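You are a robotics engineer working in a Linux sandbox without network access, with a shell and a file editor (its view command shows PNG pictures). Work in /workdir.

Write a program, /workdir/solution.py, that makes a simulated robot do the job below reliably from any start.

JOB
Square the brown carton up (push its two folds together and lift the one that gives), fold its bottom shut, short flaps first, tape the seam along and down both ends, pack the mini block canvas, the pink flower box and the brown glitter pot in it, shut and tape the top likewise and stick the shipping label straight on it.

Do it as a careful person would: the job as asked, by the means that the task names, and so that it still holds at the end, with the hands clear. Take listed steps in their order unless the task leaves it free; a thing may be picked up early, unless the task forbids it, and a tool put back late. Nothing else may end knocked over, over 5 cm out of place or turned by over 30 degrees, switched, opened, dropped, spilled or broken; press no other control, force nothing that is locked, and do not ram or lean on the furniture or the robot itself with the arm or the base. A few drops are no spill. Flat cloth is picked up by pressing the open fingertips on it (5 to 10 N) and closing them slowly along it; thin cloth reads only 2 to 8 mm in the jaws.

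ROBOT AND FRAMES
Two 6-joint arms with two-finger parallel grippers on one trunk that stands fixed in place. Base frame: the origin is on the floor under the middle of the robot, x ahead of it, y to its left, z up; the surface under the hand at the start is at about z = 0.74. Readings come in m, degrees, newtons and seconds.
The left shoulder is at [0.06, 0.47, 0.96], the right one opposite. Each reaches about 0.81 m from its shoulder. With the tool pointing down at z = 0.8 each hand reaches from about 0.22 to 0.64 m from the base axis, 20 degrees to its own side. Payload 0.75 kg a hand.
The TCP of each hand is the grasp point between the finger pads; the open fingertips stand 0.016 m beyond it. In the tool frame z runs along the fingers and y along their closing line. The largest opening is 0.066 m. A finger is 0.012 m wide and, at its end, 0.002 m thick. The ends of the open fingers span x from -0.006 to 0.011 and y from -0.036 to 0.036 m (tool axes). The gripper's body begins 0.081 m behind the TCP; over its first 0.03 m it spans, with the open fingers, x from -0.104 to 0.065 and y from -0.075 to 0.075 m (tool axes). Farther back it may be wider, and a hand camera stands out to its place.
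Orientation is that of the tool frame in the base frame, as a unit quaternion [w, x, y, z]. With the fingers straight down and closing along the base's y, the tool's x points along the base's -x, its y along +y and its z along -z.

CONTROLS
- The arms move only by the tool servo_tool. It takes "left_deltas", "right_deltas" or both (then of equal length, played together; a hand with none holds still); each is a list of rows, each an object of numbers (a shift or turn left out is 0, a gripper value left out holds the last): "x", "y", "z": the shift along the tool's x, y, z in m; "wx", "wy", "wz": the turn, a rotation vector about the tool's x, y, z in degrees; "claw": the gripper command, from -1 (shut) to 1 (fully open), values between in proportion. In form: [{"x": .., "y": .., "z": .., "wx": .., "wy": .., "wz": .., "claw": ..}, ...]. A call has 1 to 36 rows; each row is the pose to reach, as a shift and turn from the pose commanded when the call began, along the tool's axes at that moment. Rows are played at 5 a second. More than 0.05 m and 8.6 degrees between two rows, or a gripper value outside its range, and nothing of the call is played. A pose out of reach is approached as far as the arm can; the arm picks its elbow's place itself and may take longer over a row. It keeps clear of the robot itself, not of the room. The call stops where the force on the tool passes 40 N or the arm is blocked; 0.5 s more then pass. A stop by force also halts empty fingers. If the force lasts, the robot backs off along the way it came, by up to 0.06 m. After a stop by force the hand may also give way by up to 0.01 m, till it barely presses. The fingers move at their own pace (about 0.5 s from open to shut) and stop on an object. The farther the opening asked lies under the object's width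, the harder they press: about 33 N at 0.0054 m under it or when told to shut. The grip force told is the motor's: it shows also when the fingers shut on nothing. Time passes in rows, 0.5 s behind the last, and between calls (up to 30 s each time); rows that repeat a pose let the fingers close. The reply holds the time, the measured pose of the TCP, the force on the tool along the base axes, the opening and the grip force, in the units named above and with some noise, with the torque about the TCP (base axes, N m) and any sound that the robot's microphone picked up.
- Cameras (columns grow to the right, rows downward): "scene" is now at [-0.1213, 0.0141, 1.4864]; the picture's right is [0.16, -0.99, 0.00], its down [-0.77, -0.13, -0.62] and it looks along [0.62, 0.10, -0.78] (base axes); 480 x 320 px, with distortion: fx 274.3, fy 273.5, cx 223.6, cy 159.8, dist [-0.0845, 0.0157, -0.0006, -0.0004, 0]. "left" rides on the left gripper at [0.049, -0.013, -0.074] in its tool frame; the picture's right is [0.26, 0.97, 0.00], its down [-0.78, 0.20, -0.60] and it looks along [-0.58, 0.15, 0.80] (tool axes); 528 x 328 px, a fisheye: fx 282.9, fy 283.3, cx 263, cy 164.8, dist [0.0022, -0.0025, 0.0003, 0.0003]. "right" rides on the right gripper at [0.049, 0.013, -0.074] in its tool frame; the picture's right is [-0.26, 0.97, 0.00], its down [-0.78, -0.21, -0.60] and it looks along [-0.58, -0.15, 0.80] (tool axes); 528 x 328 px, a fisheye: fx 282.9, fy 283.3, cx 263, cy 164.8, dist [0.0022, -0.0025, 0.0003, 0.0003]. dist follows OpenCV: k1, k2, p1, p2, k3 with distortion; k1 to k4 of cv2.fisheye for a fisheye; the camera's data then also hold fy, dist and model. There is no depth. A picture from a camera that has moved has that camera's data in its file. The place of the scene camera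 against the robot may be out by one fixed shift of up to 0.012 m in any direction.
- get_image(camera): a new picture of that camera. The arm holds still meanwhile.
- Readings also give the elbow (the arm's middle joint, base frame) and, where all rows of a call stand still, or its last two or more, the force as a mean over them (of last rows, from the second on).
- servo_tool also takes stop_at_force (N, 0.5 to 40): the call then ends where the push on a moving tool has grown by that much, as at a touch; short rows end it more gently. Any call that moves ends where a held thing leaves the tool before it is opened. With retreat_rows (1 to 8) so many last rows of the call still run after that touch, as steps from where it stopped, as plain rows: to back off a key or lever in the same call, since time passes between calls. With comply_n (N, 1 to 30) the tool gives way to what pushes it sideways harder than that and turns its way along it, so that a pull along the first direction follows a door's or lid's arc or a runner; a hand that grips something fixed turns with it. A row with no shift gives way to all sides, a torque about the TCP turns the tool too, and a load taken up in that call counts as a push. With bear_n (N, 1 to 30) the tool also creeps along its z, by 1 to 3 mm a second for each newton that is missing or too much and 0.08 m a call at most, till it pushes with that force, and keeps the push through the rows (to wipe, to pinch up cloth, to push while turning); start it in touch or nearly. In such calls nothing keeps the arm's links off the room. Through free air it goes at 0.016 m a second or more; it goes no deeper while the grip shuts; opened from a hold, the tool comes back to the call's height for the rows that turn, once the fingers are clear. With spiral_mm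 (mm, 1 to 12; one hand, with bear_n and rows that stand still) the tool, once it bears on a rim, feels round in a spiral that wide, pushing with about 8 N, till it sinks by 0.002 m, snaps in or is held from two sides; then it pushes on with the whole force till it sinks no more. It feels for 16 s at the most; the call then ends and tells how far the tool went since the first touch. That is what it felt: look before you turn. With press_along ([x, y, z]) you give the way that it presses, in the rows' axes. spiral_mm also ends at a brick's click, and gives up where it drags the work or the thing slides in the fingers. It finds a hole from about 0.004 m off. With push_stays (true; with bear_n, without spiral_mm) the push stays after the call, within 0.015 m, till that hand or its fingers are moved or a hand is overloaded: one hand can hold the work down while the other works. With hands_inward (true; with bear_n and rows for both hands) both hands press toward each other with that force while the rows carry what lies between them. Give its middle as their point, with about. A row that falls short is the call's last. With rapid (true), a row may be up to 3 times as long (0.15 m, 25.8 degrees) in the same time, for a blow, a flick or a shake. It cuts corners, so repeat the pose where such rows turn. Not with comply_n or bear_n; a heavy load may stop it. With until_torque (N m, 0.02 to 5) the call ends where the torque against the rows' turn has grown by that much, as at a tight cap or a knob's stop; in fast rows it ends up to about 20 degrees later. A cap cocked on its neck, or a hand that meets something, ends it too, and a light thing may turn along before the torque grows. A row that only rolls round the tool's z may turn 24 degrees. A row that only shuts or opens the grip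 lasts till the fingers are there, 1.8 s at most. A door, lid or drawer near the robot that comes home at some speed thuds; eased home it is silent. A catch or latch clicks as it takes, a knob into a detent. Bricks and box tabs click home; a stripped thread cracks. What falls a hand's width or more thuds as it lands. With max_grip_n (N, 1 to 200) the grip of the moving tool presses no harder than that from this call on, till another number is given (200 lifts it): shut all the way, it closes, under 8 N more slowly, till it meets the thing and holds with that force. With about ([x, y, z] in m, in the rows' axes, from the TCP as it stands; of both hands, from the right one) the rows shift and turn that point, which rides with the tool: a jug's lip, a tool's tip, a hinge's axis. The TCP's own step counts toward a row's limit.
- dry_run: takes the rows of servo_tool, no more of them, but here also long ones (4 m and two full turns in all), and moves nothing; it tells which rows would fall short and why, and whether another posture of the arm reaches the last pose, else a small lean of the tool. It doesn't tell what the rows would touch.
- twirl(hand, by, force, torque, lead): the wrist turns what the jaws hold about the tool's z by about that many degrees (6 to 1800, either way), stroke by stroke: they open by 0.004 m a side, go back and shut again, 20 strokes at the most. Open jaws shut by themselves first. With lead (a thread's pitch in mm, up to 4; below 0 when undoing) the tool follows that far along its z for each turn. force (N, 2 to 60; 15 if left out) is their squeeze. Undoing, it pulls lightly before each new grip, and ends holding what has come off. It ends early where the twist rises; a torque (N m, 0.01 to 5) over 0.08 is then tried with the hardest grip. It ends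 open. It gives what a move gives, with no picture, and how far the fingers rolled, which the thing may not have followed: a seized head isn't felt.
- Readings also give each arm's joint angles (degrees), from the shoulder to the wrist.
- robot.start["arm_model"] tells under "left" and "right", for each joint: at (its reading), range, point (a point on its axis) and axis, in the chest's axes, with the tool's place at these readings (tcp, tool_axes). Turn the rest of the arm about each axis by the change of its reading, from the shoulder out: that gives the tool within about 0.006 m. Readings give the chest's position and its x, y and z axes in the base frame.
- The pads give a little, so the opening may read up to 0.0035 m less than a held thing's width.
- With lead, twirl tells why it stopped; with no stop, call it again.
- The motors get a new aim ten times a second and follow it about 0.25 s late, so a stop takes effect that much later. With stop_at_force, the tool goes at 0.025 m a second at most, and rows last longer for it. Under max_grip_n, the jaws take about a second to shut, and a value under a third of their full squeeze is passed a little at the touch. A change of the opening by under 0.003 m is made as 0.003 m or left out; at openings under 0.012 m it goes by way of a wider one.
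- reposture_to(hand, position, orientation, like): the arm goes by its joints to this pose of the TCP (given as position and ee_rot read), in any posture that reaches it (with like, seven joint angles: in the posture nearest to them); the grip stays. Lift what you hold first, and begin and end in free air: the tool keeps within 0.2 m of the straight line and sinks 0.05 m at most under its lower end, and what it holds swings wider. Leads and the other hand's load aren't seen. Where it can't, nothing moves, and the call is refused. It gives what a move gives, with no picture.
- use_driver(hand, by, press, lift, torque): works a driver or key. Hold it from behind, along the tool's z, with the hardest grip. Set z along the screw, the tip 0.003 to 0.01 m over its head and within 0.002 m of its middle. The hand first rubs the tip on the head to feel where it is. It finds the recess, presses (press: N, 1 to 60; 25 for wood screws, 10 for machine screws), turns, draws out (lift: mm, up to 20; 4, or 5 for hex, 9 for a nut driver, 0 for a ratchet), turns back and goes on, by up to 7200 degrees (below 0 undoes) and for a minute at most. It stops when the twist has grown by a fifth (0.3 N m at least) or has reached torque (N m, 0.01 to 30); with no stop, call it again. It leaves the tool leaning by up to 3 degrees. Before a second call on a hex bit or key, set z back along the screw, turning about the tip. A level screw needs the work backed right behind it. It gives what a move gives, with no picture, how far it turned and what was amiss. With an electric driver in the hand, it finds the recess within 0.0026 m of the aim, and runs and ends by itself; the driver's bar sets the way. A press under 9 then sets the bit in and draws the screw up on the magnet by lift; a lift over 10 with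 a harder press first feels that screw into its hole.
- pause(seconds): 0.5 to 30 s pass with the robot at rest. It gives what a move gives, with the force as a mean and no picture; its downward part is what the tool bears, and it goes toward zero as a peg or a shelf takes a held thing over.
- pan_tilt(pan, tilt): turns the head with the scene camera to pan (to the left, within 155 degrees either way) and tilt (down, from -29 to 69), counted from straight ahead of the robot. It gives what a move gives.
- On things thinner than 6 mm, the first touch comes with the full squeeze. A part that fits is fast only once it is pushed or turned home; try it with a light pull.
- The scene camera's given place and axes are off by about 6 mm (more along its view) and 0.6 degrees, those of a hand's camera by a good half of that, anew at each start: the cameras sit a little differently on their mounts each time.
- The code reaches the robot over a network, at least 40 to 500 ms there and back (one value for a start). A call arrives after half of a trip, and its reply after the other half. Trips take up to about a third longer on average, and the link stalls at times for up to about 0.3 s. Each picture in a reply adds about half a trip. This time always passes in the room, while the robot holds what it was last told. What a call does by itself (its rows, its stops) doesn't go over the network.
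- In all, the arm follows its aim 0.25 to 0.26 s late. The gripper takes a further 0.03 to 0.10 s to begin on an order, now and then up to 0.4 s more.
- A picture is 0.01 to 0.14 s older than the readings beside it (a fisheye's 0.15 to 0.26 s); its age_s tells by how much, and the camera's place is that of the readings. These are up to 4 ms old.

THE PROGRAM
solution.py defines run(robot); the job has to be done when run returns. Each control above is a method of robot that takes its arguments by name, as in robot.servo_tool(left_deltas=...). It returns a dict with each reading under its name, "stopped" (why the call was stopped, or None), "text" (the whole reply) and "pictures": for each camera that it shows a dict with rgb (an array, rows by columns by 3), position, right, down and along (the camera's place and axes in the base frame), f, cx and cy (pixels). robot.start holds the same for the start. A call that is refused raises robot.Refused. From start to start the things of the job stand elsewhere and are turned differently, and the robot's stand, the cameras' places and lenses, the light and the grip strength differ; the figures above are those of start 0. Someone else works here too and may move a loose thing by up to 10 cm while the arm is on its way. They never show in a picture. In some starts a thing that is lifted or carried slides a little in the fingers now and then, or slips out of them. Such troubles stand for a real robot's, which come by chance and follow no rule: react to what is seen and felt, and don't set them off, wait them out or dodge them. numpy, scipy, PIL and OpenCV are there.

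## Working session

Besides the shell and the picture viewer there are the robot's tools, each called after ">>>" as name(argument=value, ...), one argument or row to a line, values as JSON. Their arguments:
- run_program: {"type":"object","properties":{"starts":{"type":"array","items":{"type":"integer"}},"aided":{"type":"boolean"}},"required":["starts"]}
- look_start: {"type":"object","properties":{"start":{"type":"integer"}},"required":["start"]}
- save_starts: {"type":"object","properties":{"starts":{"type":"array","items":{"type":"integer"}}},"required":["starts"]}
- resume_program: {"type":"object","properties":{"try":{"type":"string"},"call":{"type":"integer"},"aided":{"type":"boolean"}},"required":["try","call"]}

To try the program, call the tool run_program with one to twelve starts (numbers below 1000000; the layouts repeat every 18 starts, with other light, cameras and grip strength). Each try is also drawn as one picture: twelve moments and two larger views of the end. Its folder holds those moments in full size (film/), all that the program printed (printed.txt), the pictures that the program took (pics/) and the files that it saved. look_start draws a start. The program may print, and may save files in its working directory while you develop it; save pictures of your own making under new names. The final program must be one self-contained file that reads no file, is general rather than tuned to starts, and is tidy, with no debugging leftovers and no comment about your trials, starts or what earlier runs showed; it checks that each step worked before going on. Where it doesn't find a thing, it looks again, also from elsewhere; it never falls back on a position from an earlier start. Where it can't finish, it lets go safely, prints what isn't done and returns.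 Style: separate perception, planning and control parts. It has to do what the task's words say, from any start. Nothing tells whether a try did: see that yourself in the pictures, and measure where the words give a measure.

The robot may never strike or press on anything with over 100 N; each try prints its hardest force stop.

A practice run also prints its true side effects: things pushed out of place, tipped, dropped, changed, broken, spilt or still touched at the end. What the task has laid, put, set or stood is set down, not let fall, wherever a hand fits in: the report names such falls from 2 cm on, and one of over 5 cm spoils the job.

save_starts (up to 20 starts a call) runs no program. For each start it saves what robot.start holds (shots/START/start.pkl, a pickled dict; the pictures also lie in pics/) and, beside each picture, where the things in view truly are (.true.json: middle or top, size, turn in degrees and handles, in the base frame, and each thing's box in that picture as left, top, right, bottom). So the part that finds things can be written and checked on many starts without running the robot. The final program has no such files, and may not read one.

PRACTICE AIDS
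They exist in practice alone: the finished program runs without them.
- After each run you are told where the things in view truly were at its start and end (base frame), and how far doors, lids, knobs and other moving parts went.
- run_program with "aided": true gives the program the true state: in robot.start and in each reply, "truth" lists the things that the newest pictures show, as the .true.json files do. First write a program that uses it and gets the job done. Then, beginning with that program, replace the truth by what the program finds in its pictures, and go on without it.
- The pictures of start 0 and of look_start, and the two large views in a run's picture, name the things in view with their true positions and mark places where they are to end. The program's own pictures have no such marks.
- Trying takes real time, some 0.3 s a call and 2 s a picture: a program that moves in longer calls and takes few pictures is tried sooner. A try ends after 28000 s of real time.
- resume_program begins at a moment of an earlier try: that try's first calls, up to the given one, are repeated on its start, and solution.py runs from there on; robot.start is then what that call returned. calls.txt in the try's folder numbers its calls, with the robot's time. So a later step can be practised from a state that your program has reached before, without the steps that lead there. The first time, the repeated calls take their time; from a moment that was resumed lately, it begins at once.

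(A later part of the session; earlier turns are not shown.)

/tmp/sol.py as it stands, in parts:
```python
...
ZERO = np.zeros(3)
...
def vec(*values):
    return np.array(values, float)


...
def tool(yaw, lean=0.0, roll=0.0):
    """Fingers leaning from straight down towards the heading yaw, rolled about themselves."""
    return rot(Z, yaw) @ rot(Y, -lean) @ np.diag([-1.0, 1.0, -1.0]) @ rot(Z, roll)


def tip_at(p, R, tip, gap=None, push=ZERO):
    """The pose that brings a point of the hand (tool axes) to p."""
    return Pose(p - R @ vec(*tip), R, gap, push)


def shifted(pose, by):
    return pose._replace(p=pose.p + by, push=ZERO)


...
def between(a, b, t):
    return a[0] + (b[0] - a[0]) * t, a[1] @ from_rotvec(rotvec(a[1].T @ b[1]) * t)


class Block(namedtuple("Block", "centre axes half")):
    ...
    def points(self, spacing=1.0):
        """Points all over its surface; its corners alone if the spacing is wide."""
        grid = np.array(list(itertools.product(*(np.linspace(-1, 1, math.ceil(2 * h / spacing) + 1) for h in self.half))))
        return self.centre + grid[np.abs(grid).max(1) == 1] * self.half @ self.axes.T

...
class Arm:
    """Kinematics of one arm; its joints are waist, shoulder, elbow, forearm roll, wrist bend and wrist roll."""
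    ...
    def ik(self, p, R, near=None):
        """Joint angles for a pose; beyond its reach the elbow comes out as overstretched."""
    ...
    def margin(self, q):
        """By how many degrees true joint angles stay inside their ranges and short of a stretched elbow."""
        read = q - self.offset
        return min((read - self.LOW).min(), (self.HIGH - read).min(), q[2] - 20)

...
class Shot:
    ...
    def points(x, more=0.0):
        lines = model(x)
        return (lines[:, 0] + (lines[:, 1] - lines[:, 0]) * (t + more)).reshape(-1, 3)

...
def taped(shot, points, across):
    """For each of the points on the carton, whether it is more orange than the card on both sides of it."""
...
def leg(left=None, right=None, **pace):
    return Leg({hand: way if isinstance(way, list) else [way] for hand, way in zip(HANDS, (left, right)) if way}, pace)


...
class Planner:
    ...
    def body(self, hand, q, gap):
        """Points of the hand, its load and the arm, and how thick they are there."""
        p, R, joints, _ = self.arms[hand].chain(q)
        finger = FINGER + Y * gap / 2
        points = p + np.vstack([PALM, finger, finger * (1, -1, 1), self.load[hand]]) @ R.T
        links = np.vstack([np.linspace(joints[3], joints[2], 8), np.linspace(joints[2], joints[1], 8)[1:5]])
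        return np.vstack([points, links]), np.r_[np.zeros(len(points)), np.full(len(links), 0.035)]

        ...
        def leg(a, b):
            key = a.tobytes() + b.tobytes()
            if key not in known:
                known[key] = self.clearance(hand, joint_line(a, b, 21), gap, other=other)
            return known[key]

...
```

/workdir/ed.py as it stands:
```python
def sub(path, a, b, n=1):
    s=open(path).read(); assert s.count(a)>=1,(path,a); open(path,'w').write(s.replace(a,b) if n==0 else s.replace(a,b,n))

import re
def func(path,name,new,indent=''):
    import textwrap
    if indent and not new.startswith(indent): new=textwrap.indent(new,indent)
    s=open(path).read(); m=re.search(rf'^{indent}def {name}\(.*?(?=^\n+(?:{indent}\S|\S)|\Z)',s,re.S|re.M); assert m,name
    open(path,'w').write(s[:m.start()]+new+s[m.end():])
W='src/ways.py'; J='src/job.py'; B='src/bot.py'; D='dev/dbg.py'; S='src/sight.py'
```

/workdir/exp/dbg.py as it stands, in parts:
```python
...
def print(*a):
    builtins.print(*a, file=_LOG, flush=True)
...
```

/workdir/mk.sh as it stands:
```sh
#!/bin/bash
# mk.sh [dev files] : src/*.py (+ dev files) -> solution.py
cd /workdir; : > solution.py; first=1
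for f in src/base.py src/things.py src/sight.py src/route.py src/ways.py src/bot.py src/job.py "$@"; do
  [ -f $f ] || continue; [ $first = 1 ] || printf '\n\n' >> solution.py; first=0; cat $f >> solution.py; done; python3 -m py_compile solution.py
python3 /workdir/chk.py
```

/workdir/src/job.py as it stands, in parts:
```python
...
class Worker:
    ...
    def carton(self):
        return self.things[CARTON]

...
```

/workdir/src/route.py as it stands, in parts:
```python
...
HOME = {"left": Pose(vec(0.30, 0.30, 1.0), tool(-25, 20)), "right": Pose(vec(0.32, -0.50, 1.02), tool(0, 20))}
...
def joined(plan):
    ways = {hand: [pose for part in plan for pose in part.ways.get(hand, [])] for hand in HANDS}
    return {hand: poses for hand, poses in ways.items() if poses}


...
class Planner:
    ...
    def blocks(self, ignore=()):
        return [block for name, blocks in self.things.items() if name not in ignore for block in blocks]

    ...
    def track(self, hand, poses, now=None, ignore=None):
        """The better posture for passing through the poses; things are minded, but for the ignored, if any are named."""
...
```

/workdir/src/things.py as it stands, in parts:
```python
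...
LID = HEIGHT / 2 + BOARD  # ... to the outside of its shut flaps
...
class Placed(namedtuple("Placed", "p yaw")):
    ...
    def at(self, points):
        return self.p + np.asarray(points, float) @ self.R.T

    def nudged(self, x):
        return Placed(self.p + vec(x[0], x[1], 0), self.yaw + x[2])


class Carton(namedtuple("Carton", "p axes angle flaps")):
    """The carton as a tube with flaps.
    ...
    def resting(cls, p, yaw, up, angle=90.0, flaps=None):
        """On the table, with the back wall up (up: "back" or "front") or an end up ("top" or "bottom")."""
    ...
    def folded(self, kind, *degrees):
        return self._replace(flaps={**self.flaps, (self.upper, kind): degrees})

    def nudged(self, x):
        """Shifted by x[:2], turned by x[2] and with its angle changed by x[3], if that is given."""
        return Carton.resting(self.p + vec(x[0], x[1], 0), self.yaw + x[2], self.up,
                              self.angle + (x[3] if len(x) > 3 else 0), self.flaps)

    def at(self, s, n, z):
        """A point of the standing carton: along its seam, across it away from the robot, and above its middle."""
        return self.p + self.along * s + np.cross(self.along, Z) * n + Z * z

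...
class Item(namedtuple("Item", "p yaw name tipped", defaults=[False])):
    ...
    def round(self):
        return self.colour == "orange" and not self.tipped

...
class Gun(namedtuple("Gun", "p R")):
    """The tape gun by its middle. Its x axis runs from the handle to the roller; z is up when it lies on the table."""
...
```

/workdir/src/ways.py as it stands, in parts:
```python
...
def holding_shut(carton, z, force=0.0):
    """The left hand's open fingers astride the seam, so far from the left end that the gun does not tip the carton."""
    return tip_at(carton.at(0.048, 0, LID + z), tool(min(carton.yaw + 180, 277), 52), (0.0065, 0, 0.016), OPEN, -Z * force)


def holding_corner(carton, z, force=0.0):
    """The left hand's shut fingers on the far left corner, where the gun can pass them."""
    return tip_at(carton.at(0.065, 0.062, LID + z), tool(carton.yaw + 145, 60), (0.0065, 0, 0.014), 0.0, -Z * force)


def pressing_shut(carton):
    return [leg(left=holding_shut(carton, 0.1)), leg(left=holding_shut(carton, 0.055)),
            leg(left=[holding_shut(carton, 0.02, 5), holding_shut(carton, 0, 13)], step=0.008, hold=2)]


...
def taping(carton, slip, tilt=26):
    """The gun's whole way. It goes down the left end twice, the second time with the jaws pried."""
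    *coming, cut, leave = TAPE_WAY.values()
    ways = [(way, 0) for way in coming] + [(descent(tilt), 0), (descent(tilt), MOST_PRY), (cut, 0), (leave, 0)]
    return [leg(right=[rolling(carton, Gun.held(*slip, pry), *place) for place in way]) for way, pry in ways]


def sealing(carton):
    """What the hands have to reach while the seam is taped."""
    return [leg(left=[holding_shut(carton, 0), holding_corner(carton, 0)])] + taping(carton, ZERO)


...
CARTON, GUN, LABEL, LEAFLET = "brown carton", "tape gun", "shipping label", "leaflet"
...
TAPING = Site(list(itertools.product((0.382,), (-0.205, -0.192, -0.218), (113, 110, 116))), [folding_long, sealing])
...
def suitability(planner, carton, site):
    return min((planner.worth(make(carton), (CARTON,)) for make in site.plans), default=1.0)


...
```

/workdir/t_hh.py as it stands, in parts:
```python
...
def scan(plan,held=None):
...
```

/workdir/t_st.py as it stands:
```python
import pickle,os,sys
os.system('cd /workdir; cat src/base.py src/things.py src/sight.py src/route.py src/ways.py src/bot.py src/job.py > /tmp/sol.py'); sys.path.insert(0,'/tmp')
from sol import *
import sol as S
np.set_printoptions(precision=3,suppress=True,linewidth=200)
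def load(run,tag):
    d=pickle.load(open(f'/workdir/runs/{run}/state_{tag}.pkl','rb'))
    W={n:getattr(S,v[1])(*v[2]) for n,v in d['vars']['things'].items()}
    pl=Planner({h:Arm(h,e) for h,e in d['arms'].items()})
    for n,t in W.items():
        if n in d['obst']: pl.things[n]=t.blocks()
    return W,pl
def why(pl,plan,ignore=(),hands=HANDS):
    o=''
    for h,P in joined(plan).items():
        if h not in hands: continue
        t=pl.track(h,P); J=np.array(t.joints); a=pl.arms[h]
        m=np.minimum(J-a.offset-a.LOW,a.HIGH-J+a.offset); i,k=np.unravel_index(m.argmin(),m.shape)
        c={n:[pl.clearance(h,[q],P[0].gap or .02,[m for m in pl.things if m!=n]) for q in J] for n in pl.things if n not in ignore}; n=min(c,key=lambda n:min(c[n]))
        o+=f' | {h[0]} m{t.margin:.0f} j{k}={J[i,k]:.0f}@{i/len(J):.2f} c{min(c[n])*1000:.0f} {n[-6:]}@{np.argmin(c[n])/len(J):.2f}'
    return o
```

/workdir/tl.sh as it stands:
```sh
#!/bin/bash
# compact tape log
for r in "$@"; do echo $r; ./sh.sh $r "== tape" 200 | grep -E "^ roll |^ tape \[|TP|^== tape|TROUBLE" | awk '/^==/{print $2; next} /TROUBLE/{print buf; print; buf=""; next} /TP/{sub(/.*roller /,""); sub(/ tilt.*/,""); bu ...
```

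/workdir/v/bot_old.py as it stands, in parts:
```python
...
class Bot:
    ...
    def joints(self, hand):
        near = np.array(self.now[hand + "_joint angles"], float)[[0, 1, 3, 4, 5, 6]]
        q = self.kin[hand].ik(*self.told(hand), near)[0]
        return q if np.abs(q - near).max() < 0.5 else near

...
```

```bash
cd /workdir && sed -n 60,165p src/bot.py && grep -n "def resting" -A8 src/things.py && grep -n "def nudged" -A5 src/things.py
```

```text
        _, _, points, axes = arm.chain(q)
        load = np.r_[np.cross(axes, points[3] - points)[:3] @ self.now[hand + "_ft_force"],
                     axes[3:] @ self.now[hand + "_ft_torque"]]
        self.command[hand] = q - self.GIVE * load - self.SAG * arm.weight(q)
        self.goal[hand], self.slide[hand], self.push[hand] = q, np.zeros(6), ZERO

    def mind_wrist(self, hand):
        """With its wrist straight the arm may have rolled its forearm otherwise than planned; the way goes on from there."""
        if abs(self.readings(hand)[3] - self.goal[hand][3]) > 15:
            self.goal[hand] = self.readings(hand)

    def commands(self, hand, rows):
        """For each row: the joint command, its goal, the way that the joints slide and the push."""
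        arm, last, slide, out = self.arms[hand], self.goal[hand], self.slide[hand], []
        held, centre, contact = self.burden[hand]
        for q, _, push in rows:
            q = q - arm.offset
            p, R, points, axes = arm.chain(q)
            effort = np.cross(axes, p + R @ contact - points) @ push
            effort *= self.LEAD / max(self.LEAD, np.abs(self.GIVE * effort).max())
            effort += np.cross(axes, p + R @ centre - points) @ Z * held
            weight = arm.weight(q)
            slide, last = np.clip(slide + (q - last) / 0.2, -1, 1), q
            friction = slide * (self.FRICTION + self.LOADED_FRICTION * abs(weight))
            out.append((q - self.SAG * weight + self.GIVE * effort + friction, q, slide, push))
        return out

    def call(self, name, **arguments):
        try:
            reply = getattr(self.robot, name)(**arguments)
        except self.robot.Refused as refusal:
            raise Trouble(f"the robot refused {name}: {refusal}") from refusal
        self.heard += "".join(line for line in reply["text"].splitlines() if line.startswith("heard"))
        self.now.update(reply)

    def picture(self, camera):
        self.call("get_image", camera=camera)
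        return View(self.now["pictures"][camera], self.readings(camera) if camera in HANDS else None)

    @staticmethod
    def delta(origin, pose, gap):
        values = np.r_[origin[1].T @ (pose[0] - origin[0]), np.degrees(rotvec(origin[1].T @ pose[1]))]
        row = dict(zip(("x", "y", "z", "wx", "wy", "wz"), map(float, values)))
        return row if gap is None else dict(row, claw=float(np.clip(2 * gap / OPEN - 1, -1, 1)))

    def play(self, rows, despite=("", 0), **options):
        """rows: for each hand a list of (true joint angles, gap, push). Returns why it stopped, or None."""
        commands = {hand: self.commands(hand, r) for hand, r in rows.items()}
        poses = {hand: [self.plain[hand].fk(c[0]) for c in commands[hand]] for hand in rows}
        total, i, escapes = max(map(len, rows.values())), 0, 0
        while i < total:
            origin = {hand: self.plain[hand].fk(self.command[hand]) for hand in rows}
            deltas, served, j = {hand: [] for hand in rows}, [], i
            while j < total and len(served) < 30:
                if j > i and any(angle_between(origin[hand][1], poses[hand][j][1]) > 115 for hand in rows):
                    break
                legs = {hand: (poses[hand][j - 1] if j > i else origin[hand], poses[hand][j]) for hand in rows}
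                n = max(pieces(a, b, 0.049, 8.4) for a, b in legs.values())
                for hand, (a, b) in legs.items():
                    deltas[hand] += [self.delta(origin[hand], between(a, b, (k + 1) / n), rows[hand][j][1]) for k in range(n)]
                served += [j] * n
                j += 1
            self.call("servo_tool", **{hand + "_deltas": d for hand, d in deltas.items()}, **options)
            why = self.now["stopped"] or ("a row fell short" if "out of reach" in self.now["text"] else None)
            if why:
                self.restart(rows)
                escape = re.search(rf"row (\d+).*({despite[0]})", why)
                if not escape or escapes == despite[1]:
                    return why
                i, escapes = min(served[int(escape[1]) - 1] + 1, total - 1), escapes + 1
                continue
            for hand in rows:
                self.command[hand], self.goal[hand], self.slide[hand], self.push[hand] = commands[hand][j - 1]
            i = j
        return None

    def restart(self, moving):
        """A stop makes both arms go slack; one that was only pressing on something presses again."""
        pressing = {hand: [(self.posture(hand), None, self.push[hand])] * 3 for hand in HANDS
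                    if hand not in moving and self.push[hand].any()}
        for hand in HANDS if self.now["stopped"] else moving:
            self.resync(hand)
        if pressing:
            self.play(pressing)

    def move(self, step=0.027, turn=6.0, hold=0, despite=("", 0), **ways):
        """ways: for each hand a pose or a list of poses, joined by straight lines; the hands keep in step."""
        ways = {hand: [self.aim(hand)] + (way if isinstance(way, list) else [way]) for hand, way in ways.items()}
        rows = {hand: [] for hand in ways}
        last = {hand: self.posture(hand) for hand in ways}
        for k in range(1, max(map(len, ways.values()))):
            n = max(max(pieces(w[k - 1], w[k], step, turn), math.ceil(np.linalg.norm(w[k].push - w[k - 1].push) / 3))
                    for w in ways.values())
            t, dt = 0.0, 1 / n
            while t < 1 - 1e-6:
                u = min(t + dt, 1.0)
                q = {hand: self.arms[hand].ik(*between(w[k - 1], w[k], u), last[hand]) for hand, w in ways.items()}
                if max(np.abs(q[hand] - last[hand]).max() for hand in ways) > 10 and dt > 0.1 / n:
                    dt /= 2
                    continue
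                for hand, w in ways.items():
                    if self.arms[hand].margin(q[hand]) < min(-2, self.arms[hand].margin(last[hand]) - 0.1):
                        raise Trouble(f"the {hand} hand does not reach {np.round(w[k].p, 2)}")
                    rows[hand].append((q[hand], w[k].gap, w[k - 1].push * (1 - u) + w[k].push * u))
                last, t, dt = q, u, min(2 * dt, 1 / n)
        return self.play({hand: r + r[-1:] * hold for hand, r in rows.items()}, despite)
51:    def resting(cls, p, yaw, up, angle=90.0, flaps=None):
52-        """On the table, with the back wall up (up: "back" or "front") or an end up ("top" or "bottom")."""
53-        flaps = flaps or {(end, kind): (0, 0) for end in (1, -1) for kind in ("short", "long")}
54-        a = heading(yaw)
55-        n = {"back": Z, "front": -Z, "top": np.cross(Z, a), "bottom": np.cross(a, Z)}[up]
56-        down = {"top": -1, "bottom": 1}.get(up)
57-        rise = WIDTH / 2 * sin(angle) + BOARD if down is None else LID if min(flaps[down, "long"]) > 45 else LEGS
58-        return cls(at_height(p, TABLE + rise), np.column_stack([a, n, np.cross(a, n)]), angle, flaps)
59-
37:    def nudged(self, x):
38-        return Placed(self.p + vec(x[0], x[1], 0), self.yaw + x[2])
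39-
40-
41-class Carton(namedtuple("Carton", "p axes angle flaps")):
42-    """The carton as a tube with flaps.
--
96:    def nudged(self, x):
97-        """Shifted by x[:2], turned by x[2] and with its angle changed by x[3], if that is given."""
98-        return Carton.resting(self.p + vec(x[0], x[1], 0), self.yaw + x[2], self.up,
99-                              self.angle + (x[3] if len(x) > 3 else 0), self.flaps)
100-
101-    def at(self, s, n, z):
--
142:    def nudged(self, x):
143-        return Flat(*super().nudged(x))
144-
145-    def solids(self):
146-        def sheet(near, far, half, heights):
147-            return self.at([(x, y, z) for x, top in zip((near, far), heights) for y in (-half, half) for z in (top - BOARD, top)])
--
194:    def nudged(self, x):
195-        return self._replace(p=self.p + vec(x[0], x[1], 0), yaw=self.yaw + x[2])
196-
197-    def blocks(self):
198-        return [Block(self.p + Z * self.size[2] / 2, rot(Z, self.yaw), self.size / 2)]
199-
--
234:    def nudged(self, x):
235-        return Gun(self.p + vec(x[0], x[1], 0), rot(Z, x[2]) @ self.R)
236-
237-    @classmethod
238-    def held(cls, slide=0.0, droop=0.0, turn=0.0, pry=0.0):
239-        """In the frame of the hand that holds it, after it has slid forwards, sunk with its nose, turned and pried the jaws."""
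--
259:    def nudged(self, x):
260-        return Label(*super().nudged(x))
261-
262-    def solids(self):
263-        return [self.at(CORNERS[::2] * self.HALF)]
264-
--
276:    def nudged(self, x):
277-        return Leaflet(*super().nudged(x))
278-
279-    def solids(self):
280-        return [self.at([(x, y, z) for x, z in ((0, 0), (self.BACK, self.HIGH)) for y in (-self.HALF, self.HALF)])]
281-
```

```bash
cd /workdir && sed -n 100,135p src/route.py && cat > t_lr.py <<'E'
from t_st import *
W,pl=load('135_start210','tape'); c0=W[CARTON].folded('long',90,90); print(c0.p,c0.yaw, pl.arms['left'].offset, Arm.LOW, Arm.HIGH)
for p,yaw in (((.396,-.196),110),((.399,-.195),110),((.405,-.195),108),((.41,-.2),108),((.382,-.205),113),((.382,-.218),113),((.39,-.22),108)):
    c=Carton.resting(vec(*p,0),yaw,c0.up,90,c0.flaps); pl.things[CARTON]=c.blocks()
    P=joined(pressing_shut(c))['left']; a=pl.arms['left']
    t=pl.track('left',P,pl.track('left',[HOME['left']]).joints[0])
    up=shifted(P[-1],Z*.03+c.along*.015)
    q=t.joints[-1]; out=[]
    for A,B in ((P[-1],up),(up,holding_corner(c,.03)),(holding_corner(c,.03),holding_corner(c,0))):
        for u in np.linspace(0,1,12): q=a.ik(*between(A,B,u),q)
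        out.append((np.round(q),round(a.margin(q))))
    print(p,yaw,'suit %.2f'%suitability(pl,c,TAPING),np.round(t.joints[-1]),round(t.margin),up.p,holding_corner(c,.03).p,*out,sep='\n   ')
E
python3 t_lr.py
```

```text
            for place in places:
                last, q = q, arm.ik(*place, q)
                margin = min(margin, arm.margin(q), 45 - np.abs(q - last).max())
                line.append(q)
            tracks.append(Track(line, margin, 1.0))
        best = max(tracks, key=lambda t: min(t.margin, 12) - 0.03 * abs(t.joints[0][3])
                   - (0 if now is None else 0.01 * np.abs(t.joints[0] - now).max()))
        if ignore is None or best.margin < 0:
            return best
        return best._replace(clearance=self.clearance(hand, best.joints, gaps, ignore))

    def worth(self, plan, ignore=(), floor=-np.inf):
        """1 for a plan with room to spare; below 0 for one that is out of reach or runs into something."""
        value = 1.0
        for hand, poses in joined(plan).items():
            track = self.track(hand, poses, ignore=ignore)
            value = min(value, (track.margin - 2) / 10, (track.margin - 2) / 3, track.clearance / 0.012)
            if value <= floor:
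                break
        return value

    def best(self, options, make, ignore=()):
        """Of the options (cost, arguments for make), the one whose plan is worth most: its worth and its arguments."""
        chosen, top = None, -np.inf
        for cost, *arguments in sorted(options, key=lambda option: option[0]):
            if 1 - cost <= top + 0.05:
                break
            value = self.worth(make(*arguments), ignore, top + cost)
            if value - cost > top:
                chosen, top = (value, arguments), value - cost
        return chosen

    def route(self, hand, start, end, gap, other):
        """Postures to pass on the way between two others, so as to keep off things and off the other arm."""
        arm = self.arms[hand]

[ 0.399 -0.196  0.875] 111.75242638585497 [-1.102 -0.132  1.031  1.566 -0.604 -0.177] [-175. -104.    2. -175. -105. -175.] [175.  70. 178. 175. 126. 175.]
(0.396, -0.196)
   110
   suit 0.84
   [ 57.  44.  58.  38.  35. -49.]
   22
   [ 0.373 -0.128  0.979]
   [ 0.434 -0.105  0.977]
   (array([ 56.,  39.,  62.,  37.,  36., -48.]), 31)
   (array([ 44.,  57.,  33.,  56.,  65., -74.]), 13)
   (array([ 44.,  58.,  37.,  59.,  62., -79.]), 12)
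(0.399, -0.195)
   110
   suit 0.77
   [ 56.  44.  58.  38.  35. -50.]
   22
   [ 0.376 -0.127  0.979]
   [ 0.437 -0.104  0.977]
   (array([ 56.,  39.,  61.,  37.,  36., -49.]), 30)
   (array([ 44.,  58.,  31.,  56.,  66., -74.]), 11)
   (array([ 44.,  58.,  36.,  58.,  63., -79.]), 11)
(0.405, -0.195)
   108
   suit -5.03
   [ 56.  45.  56.  38.  36. -50.]
   19
   [ 0.384 -0.127  0.979]
   [ 0.446 -0.106  0.977]
   (array([ 55.,  40.,  60.,  37.,  38., -49.]), 29)
   (array([ 43.,  68.,   7.,  53.,  76., -63.]), -13)
   (array([ 43.,  67.,  19.,  56.,  70., -73.]), -1)
(0.41, -0.2)
   108
   suit -6.04
   [ 56.  47.  52.  37.  37. -48.]
   14
   [ 0.389 -0.132  0.979]
   [ 0.451 -0.111  0.977]
   (array([ 55.,  42.,  56.,  36.,  39., -48.]), 28)
   (array([ 43.,  68.,  -3.,  52.,  82., -56.]), -23)
   (array([ 43.,  71.,   4.,  53.,  76., -63.]), -16)
(0.382, -0.205)
   113
   suit 1.00
   [ 59.  44.  58.  36.  33. -47.]
   23
   [ 0.356 -0.138  0.979]
   [ 0.416 -0.112  0.977]
   (array([ 59.,  39.,  62.,  35.,  35., -45.]), 31)
   (array([ 47.,  51.,  45.,  58.,  57., -77.]), 19)
   (array([ 47.,  52.,  48.,  61.,  55., -81.]), 18)
(0.382, -0.218)
   113
   suit 1.00
   [ 59.  47.  53.  33.  35. -43.]
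   14
   [ 0.356 -0.151  0.979]
   [ 0.416 -0.125  0.977]
   (array([ 59.,  42.,  57.,  32.,  36., -42.]), 28)
   (array([ 47.,  54.,  38.,  56.,  58., -73.]), 16)
   (array([ 47.,  55.,  42.,  59.,  56., -78.]), 15)
(0.39, -0.22)
   108
   suit -5.95
   [ 58.  49.  49.  33.  37. -43.]
   7
   [ 0.369 -0.152  0.979]
   [ 0.431 -0.131  0.977]
   (array([ 58.,  44.,  53.,  32.,  38., -43.]), 26)
   (array([ 46.,  68.,  -2.,  50.,  80., -54.]), -22)
   (array([ 46.,  71.,   4.,  52.,  74., -62.]), -16)
```

```bash
cd /workdir && cat t_hh.py | head -30; cat > t_lr.py <<'E'
from t_st import *
W,pl=load('135_start210','tape'); c0=W[CARTON].folded('long',90,90)
def corner(carton,z,sw,pitch=60): return tip_at(carton.at(0.065, 0.062, LID + z), tool(carton.yaw + 145+sw, pitch), (0.0065, 0, 0.014), 0.0)
for p,yaw in (((.382,-.205),113),((.399,-.195),110),((.405,-.195),108),((.41,-.2),108),((.39,-.22),108),((.415,-.21),105)):
  c=Carton.resting(vec(*p,0),yaw,c0.up,90,c0.flaps); pl.things[CARTON]=c.blocks()
  held=Gun.held(); pl.load['right']=np.vstack([b.points(.01) for b in held.blocks()])
  R=pl.track('right',joined(taping(c,ZERO)[6:])['right']).joints
  bodies=[pl.body('right',q,.022) for q in R]
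  o=[]
  for sw,pitch in ((0,60),(5,60),(10,60),(15,60),(0,68),(5,68)):
    t=pl.track('left',[holding_shut(c,0),corner(c,.03,sw,pitch),corner(c,0,sw,pitch)])
    L=pl.body('left',t.joints[-1],0)
    d=[(cdist(b[0],L[0])-b[1][:,None]-L[1]).min() for b in bodies]
    o.append(f'{sw}/{pitch}: m{t.margin:.0f} c{min(d)*1000:.0f}@{np.argmin(d)/len(d):.2f}')
  print(p,yaw,' | '.join(o))
E
python3 t_lr.py
```

```text
from t_st import *
PARTS={'rail':((-0.023,-0.075,-0.10),(0.023,0.075,-0.075)),'cam':((0.038,-0.025,-0.095),(0.063,0.025,-0.072)),'brk':((-0.12,-0.026,-0.14),(-0.065,0.026,-0.095)),'body':((-0.04,-0.03,-0.2),(0.02,0.03,-0.1)),'fing':((-.02,-.03,-.075),(.02,.03,-.03))}
PB={k:Block.spanning(*v) for k,v in PARTS.items()}
def hh(L,R,held=None):
    B=dict(PB)
    if held: B.update({f'gun{i}':b for i,b in enumerate(held.blocks())})
    return min((b.placed(R.p,R.R).distance(a.placed(L.p,L.R).points(.008)).min(),ka,kb) for ka,a in PB.items() for kb,b in B.items())
def scan(plan,held=None):
    now={}; o=''
    for k,l in enumerate(plan):
        r=[]
        for i in range(max(map(len,l.ways.values()))):
            now.update({h:P[i] for h,P in l.ways.items()})
            if len(now)==2: r.append(hh(now['left'],now['right'],held)+(i,))
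        if r: d,a,b,i=min(r); o+=f' {k}.{i}:{d*1000:.0f}'+(f'{a}/{b}' if d<.035 else '')
    return o
if __name__=='__main__':
    W,pl=load('107_start12','tape'); c=W[CARTON]
    for yaw in (108,112,116):
        c=Carton.resting(c.p,yaw,'bottom',90,c.flaps)
        print(yaw,'long',scan(folding_long(c)))
    print('short',scan(folding_short(c,'left')),scan(folding_short(c.folded('short',55,0),'right')))
    print('label',scan(labelling(label_on(c))))
    H=Gun.held(); T=taping(c,H)
    print('tape',scan([leg(left=holding_shut(c,0))]+T[:4]+[leg(left=holding_corner(c,0.03))]+T[4:5]+[leg(left=holding_corner(c,0))]+T[5:],H))
(0.382, -0.205) 113 0/60: m18 c3@0.51 | 5/60: m21 c1@0.43 | 10/60: m24 c1@0.31 | 15/60: m26 c0@0.18 | 0/68: m18 c5@0.47 | 5/68: m22 c1@0.62
(0.399, -0.195) 110 0/60: m11 c3@0.51 | 5/60: m17 c1@0.43 | 10/60: m20 c1@0.31 | 15/60: m23 c0@0.18 | 0/68: m13 c5@0.47 | 5/68: m17 c1@0.62
(0.405, -0.195) 108 0/60: m-13 c3@0.51 | 5/60: m12 c1@0.43 | 10/60: m17 c1@0.31 | 15/60: m20 c0@0.18 | 0/68: m7 c5@0.47 | 5/68: m13 c1@0.62
(0.41, -0.2) 108 0/60: m-23 c1@0.19 | 5/60: m3 c1@0.43 | 10/60: m14 c1@0.31 | 15/60: m18 c0@0.20 | 0/68: m-9 c5@0.47 | 5/68: m11 c1@0.62
(0.39, -0.22) 108 0/60: m-22 c0@0.27 | 5/60: m3 c1@0.43 | 10/60: m14 c1@0.31 | 15/60: m18 c0@0.18 | 0/68: m-3 c5@0.47 | 5/68: m11 c1@0.62
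(0.415, -0.21) 105 0/60: m-54 c2@0.78 | 5/60: m-35 c1@0.42 | 10/60: m-17 c0@0.31 | 15/60: m7 c-10@0.38 | 0/68: m-41 c1@0.73 | 5/68: m-21 c1@0.65
```

```bash
cd /workdir && cat > t_lr.py <<'E'
from t_hh import *
W,pl=load('135_start210','tape'); c0=W[CARTON].folded('long',90,90)
def corner(carton,z,sw,pitch=60): return tip_at(carton.at(0.065, 0.062, LID + z), tool(carton.yaw + 145+sw, pitch), (0.0065, 0, 0.014), 0.0)
c=Carton.resting(vec(.399,-.195,0),110,c0.up,90,c0.flaps); H=Gun.held(); T=taping(c,ZERO)
for sw,pitch in ((0,60),(5,60),(10,60),(15,60),(0,68),(5,68),(10,68)):
    print(sw,pitch,scan([leg(left=corner(c,.03,sw,pitch))]+T[6:7]+[leg(left=corner(c,0,sw,pitch))]+T[7:],H))
E
python3 t_lr.py
```

```text
0 60  1.1:26fing/gun3 2.0:26fing/gun3 3.2:9rail/gun3 4.2:5rail/gun1 5.8:-4rail/gun1 6.0:4rail/gun1 7.0:13rail/gun1
5 60  1.1:22fing/gun3 2.0:22fing/gun3 3.2:1rail/gun3 4.2:-3rail/gun1 5.8:-12rail/gun1 6.0:-4rail/gun1 7.0:5rail/gun1
10 60  1.1:19fing/gun3 2.0:19fing/gun3 3.2:-5rail/gun3 4.2:-11rail/gun1 5.8:-17rail/gun1 6.0:-12rail/gun2 7.0:-3rail/gun1
15 60  1.1:16fing/gun3 2.0:16fing/gun3 3.2:-12rail/gun3 4.4:-16rail/gun1 5.8:-22rail/gun1 6.1:-19rail/gun1 7.0:-9rail/gun1
0 68  1.1:29fing/gun3 2.0:29fing/gun3 3.2:15rail/gun3 4.2:11rail/gun1 5.8:3rail/gun1 6.0:10rail/gun1 7.0:19rail/gun1
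5 68  1.1:25fing/gun3 2.0:25fing/gun3 3.2:6rail/gun3 4.2:2rail/gun1 5.8:-6rail/gun1 6.0:1rail/gun1 7.0:10rail/gun1
10 68  1.1:22fing/gun3 2.0:22fing/gun3 3.2:-3rail/gun3 4.2:-7rail/gun1 5.8:-14rail/gun1 6.0:-8rail/gun1 7.0:1rail/gun1
```

```bash
cd /workdir && ls runs/132_start64/ | head -40; cat > t_lr.py <<'E'
from t_hh import *
import glob
for f in sorted(glob.glob('runs/13[2-5]*/state_*tape*.pkl')):
    run=f.split('/')[1]; tag=f.split('state_')[1][:-4]
    try: W,pl=load(run,tag)
    except Exception as e: print(f,e); continue
    c=W[CARTON].folded('long',90,90)
    m=[pl.track('left',[holding_shut(k,0),holding_corner(k,.03),holding_corner(k,0)]).margin for k in (c,c.nudged((.004,-.003,-1)),c.nudged((.006,-.005,-2)))]
    print(run,tag,c.p[:2],round(c.yaw),np.round(m))
E
python3 t_lr.py
```

```text
calls.txt
film
film.png
log.txt
pics
printed.txt
rec.00
rec.01
rec.02
rec.03
rec.pkl
solution.py
state_end.pkl
state_fold_long_flaps.pkl
state_fold_long_flaps2.pkl
state_fold_short_flaps.pkl
state_fold_short_flaps2.pkl
state_look_round.pkl
state_open.pkl
state_pack_box.pkl
state_pack_canvas.pkl
state_pack_pot.pkl
state_square.pkl
state_stick_label.pkl
state_take_label.pkl
state_tape.pkl
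state_tape2.pkl
state_turn_up_bottom.pkl
state_turn_up_top.pkl
132_start64 tape [ 0.398 -0.195] 114 [17. 14.  9.]
132_start64 tape2 [ 0.383 -0.191] 112 [14. 11.  9.]
132_start65 tape [ 0.385 -0.208] 116 [19. 17. 14.]
132_start65 tape2 [ 0.385 -0.203] 113 [11.  8.  6.]
132_start66 tape [ 0.402 -0.19 ] 110 [ 12.  -2. -16.]
132_start66 tape2 [ 0.384 -0.201] 112 [11.  8.  6.]
132_start67 tape [ 0.403 -0.191] 112 [ 14.   5. -12.]
132_start67 tape2 [ 0.385 -0.203] 112 [11.  8.  6.]
132_start68 tape [ 0.403 -0.193] 110 [  6. -14. -24.]
132_start68 tape2 [ 0.385 -0.189] 112 [13. 11.  9.]
132_start69 tape [ 0.401 -0.195] 112 [15.  9. -6.]
132_start69 tape2 [ 0.385 -0.204] 112 [11.  8.  6.]
132_start70 tape [ 0.4  -0.19] 112 [16. 12.  2.]
132_start70 tape2 [ 0.397 -0.181] 107 [ 7.  2. -3.]
132_start71 tape [ 0.399 -0.193] 111 [ 13.   4. -13.]
132_start71 tape2 [ 0.383 -0.188] 112 [14. 11.  9.]
132_start72 tape [ 0.4   -0.192] 111 [ 15.   7. -11.]
132_start72 tape2 [ 0.382 -0.201] 112 [13. 10.  7.]
132_start73 tape [ 0.383 -0.206] 116 [20. 18. 15.]
132_start73 tape2 [ 0.382 -0.204] 113 [12.  9.  7.]
132_start74 tape [ 0.383 -0.205] 115 [19. 17. 14.]
132_start74 tape2 [ 0.385 -0.203] 113 [11.  9.  6.]
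132_start78 tape [ 0.399 -0.195] 111 [ 14.   3. -13.]
132_start78 tape2 [ 0.386 -0.189] 112 [13. 10.  8.]
133_start65 tape [ 0.384 -0.207] 117 [20. 17. 15.]
133_start65 tape2 [ 0.384 -0.204] 112 [10.  7.  4.]
133_start68 tape [ 0.398 -0.193] 110 [ 12.  -3. -17.]
133_start68 tape2 [ 0.385 -0.19 ] 109 [9. 6. 3.]
135_start202 tape [ 0.384 -0.208] 117 [21. 19. 16.]
135_start210 tape [ 0.399 -0.196] 112 [14.  9. -9.]
```

```bash
cd /workdir && python3 - <<'E'
from ed import *
sub(W,'''    """What the hands have to reach while the seam is taped."""
    return [leg(left=[holding_shut(carton, 0), holding_corner(carton, 0)])] + taping(carton, ZERO)''','''    """What the hands have to reach while the seam is taped, even if the carton slides away a little."""
    slid = carton.nudged((0.008, 0, -1))
    return [leg(left=[holding_shut(carton, 0), holding_corner(slid, 0.03), holding_corner(slid, 0)])] + taping(carton, ZERO)''')
E
cat > t_lr.py <<'E'
from t_hh import *
import glob
o=[]
for f in sorted(glob.glob('runs/13[2-5]*/state_*tape*.pkl')):
    run=f.split('/')[1]; tag=f.split('state_')[1][:-4]
    W,pl=load(run,tag)
    c=W[CARTON].folded('long',90,90)
    o.append(f'{run[9:]}{tag[4:]and"t"} {c.p[0]:.3f} {suitability(pl,c,TAPING):.2f}')
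print(' | '.join(o))
for run,tag in (('132_start66','tape'),('132_start66','tape2'),('132_start70','tape2')):
    W,pl=load(run,tag); c=W[CARTON]
    print([round(suitability(pl,Carton.resting(vec(x,y,0),yaw,c.up,90,c.flaps),TAPING),2) for x,y,yaw in TAPING.places])
E
python3 t_lr.py; cat dev/_x.py
```

```text
64 0.398 0.97 | 64t 0.383 0.86 | 65 0.385 1.00 | 65t 0.385 0.60 | 66 0.402 -2.29 | 66t 0.384 0.58 | 67 0.403 0.14 | 67t 0.385 0.59 | 68 0.403 -5.79 | 68t 0.385 0.81 | 69 0.401 0.58 | 69t 0.385 0.63 | 70 0.400 0.66 | 70t 0.397 -6.21 | 71 0.399 0.01 | 71t 0.383 0.81 | 72 0.400 0.36 | 72t 0.382 0.76 | 73 0.383 1.00 | 73t 0.382 0.70 | 74 0.383 1.00 | 74t 0.385 0.63 | 78 0.399 -0.03 | 78t 0.386 0.71 | 65 0.384 1.00 | 65t 0.384 0.46 | 68 0.398 -3.66 | 68t 0.385 0.29 | 202 0.384 0.94 | 210 0.399 0.55
[1.0, np.float64(0.15), 1.0, 1.0, np.float64(0.59), 1.0, np.float64(0.61), np.float64(-6.08), np.float64(0.84)]
[np.float64(0.67), np.float64(0.21), np.float64(0.79), np.float64(0.94), np.float64(0.56), np.float64(0.91), np.float64(0.34), np.float64(-1.0), np.float64(0.67)]
[np.float64(0.46), np.float64(0.35), np.float64(0.24), np.float64(0.59), np.float64(0.67), np.float64(0.37), np.float64(0.33), np.float64(-0.39), np.float64(0.12)]
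TRIES=2
def run(robot):
    j=start(robot); j.do(*ALL[:6])
```

```bash
cd /workdir && ./mk.sh dev/dbg.py dev/_x.py && cat tc.sh
```

```text
./tl.sh "$@" | grep -v "^$" | sed -E 's/\|-1[0-9][0-9] [-0-9]+ -[345][0-9] ?(r?)/\1./g; s/\|1[0-9][0-9] [-0-9]+ -[0-9]+ g[-0-9]+p[0-9]+ ?(r*S*)/\1./g' | cut -c1-${W:-420}
```

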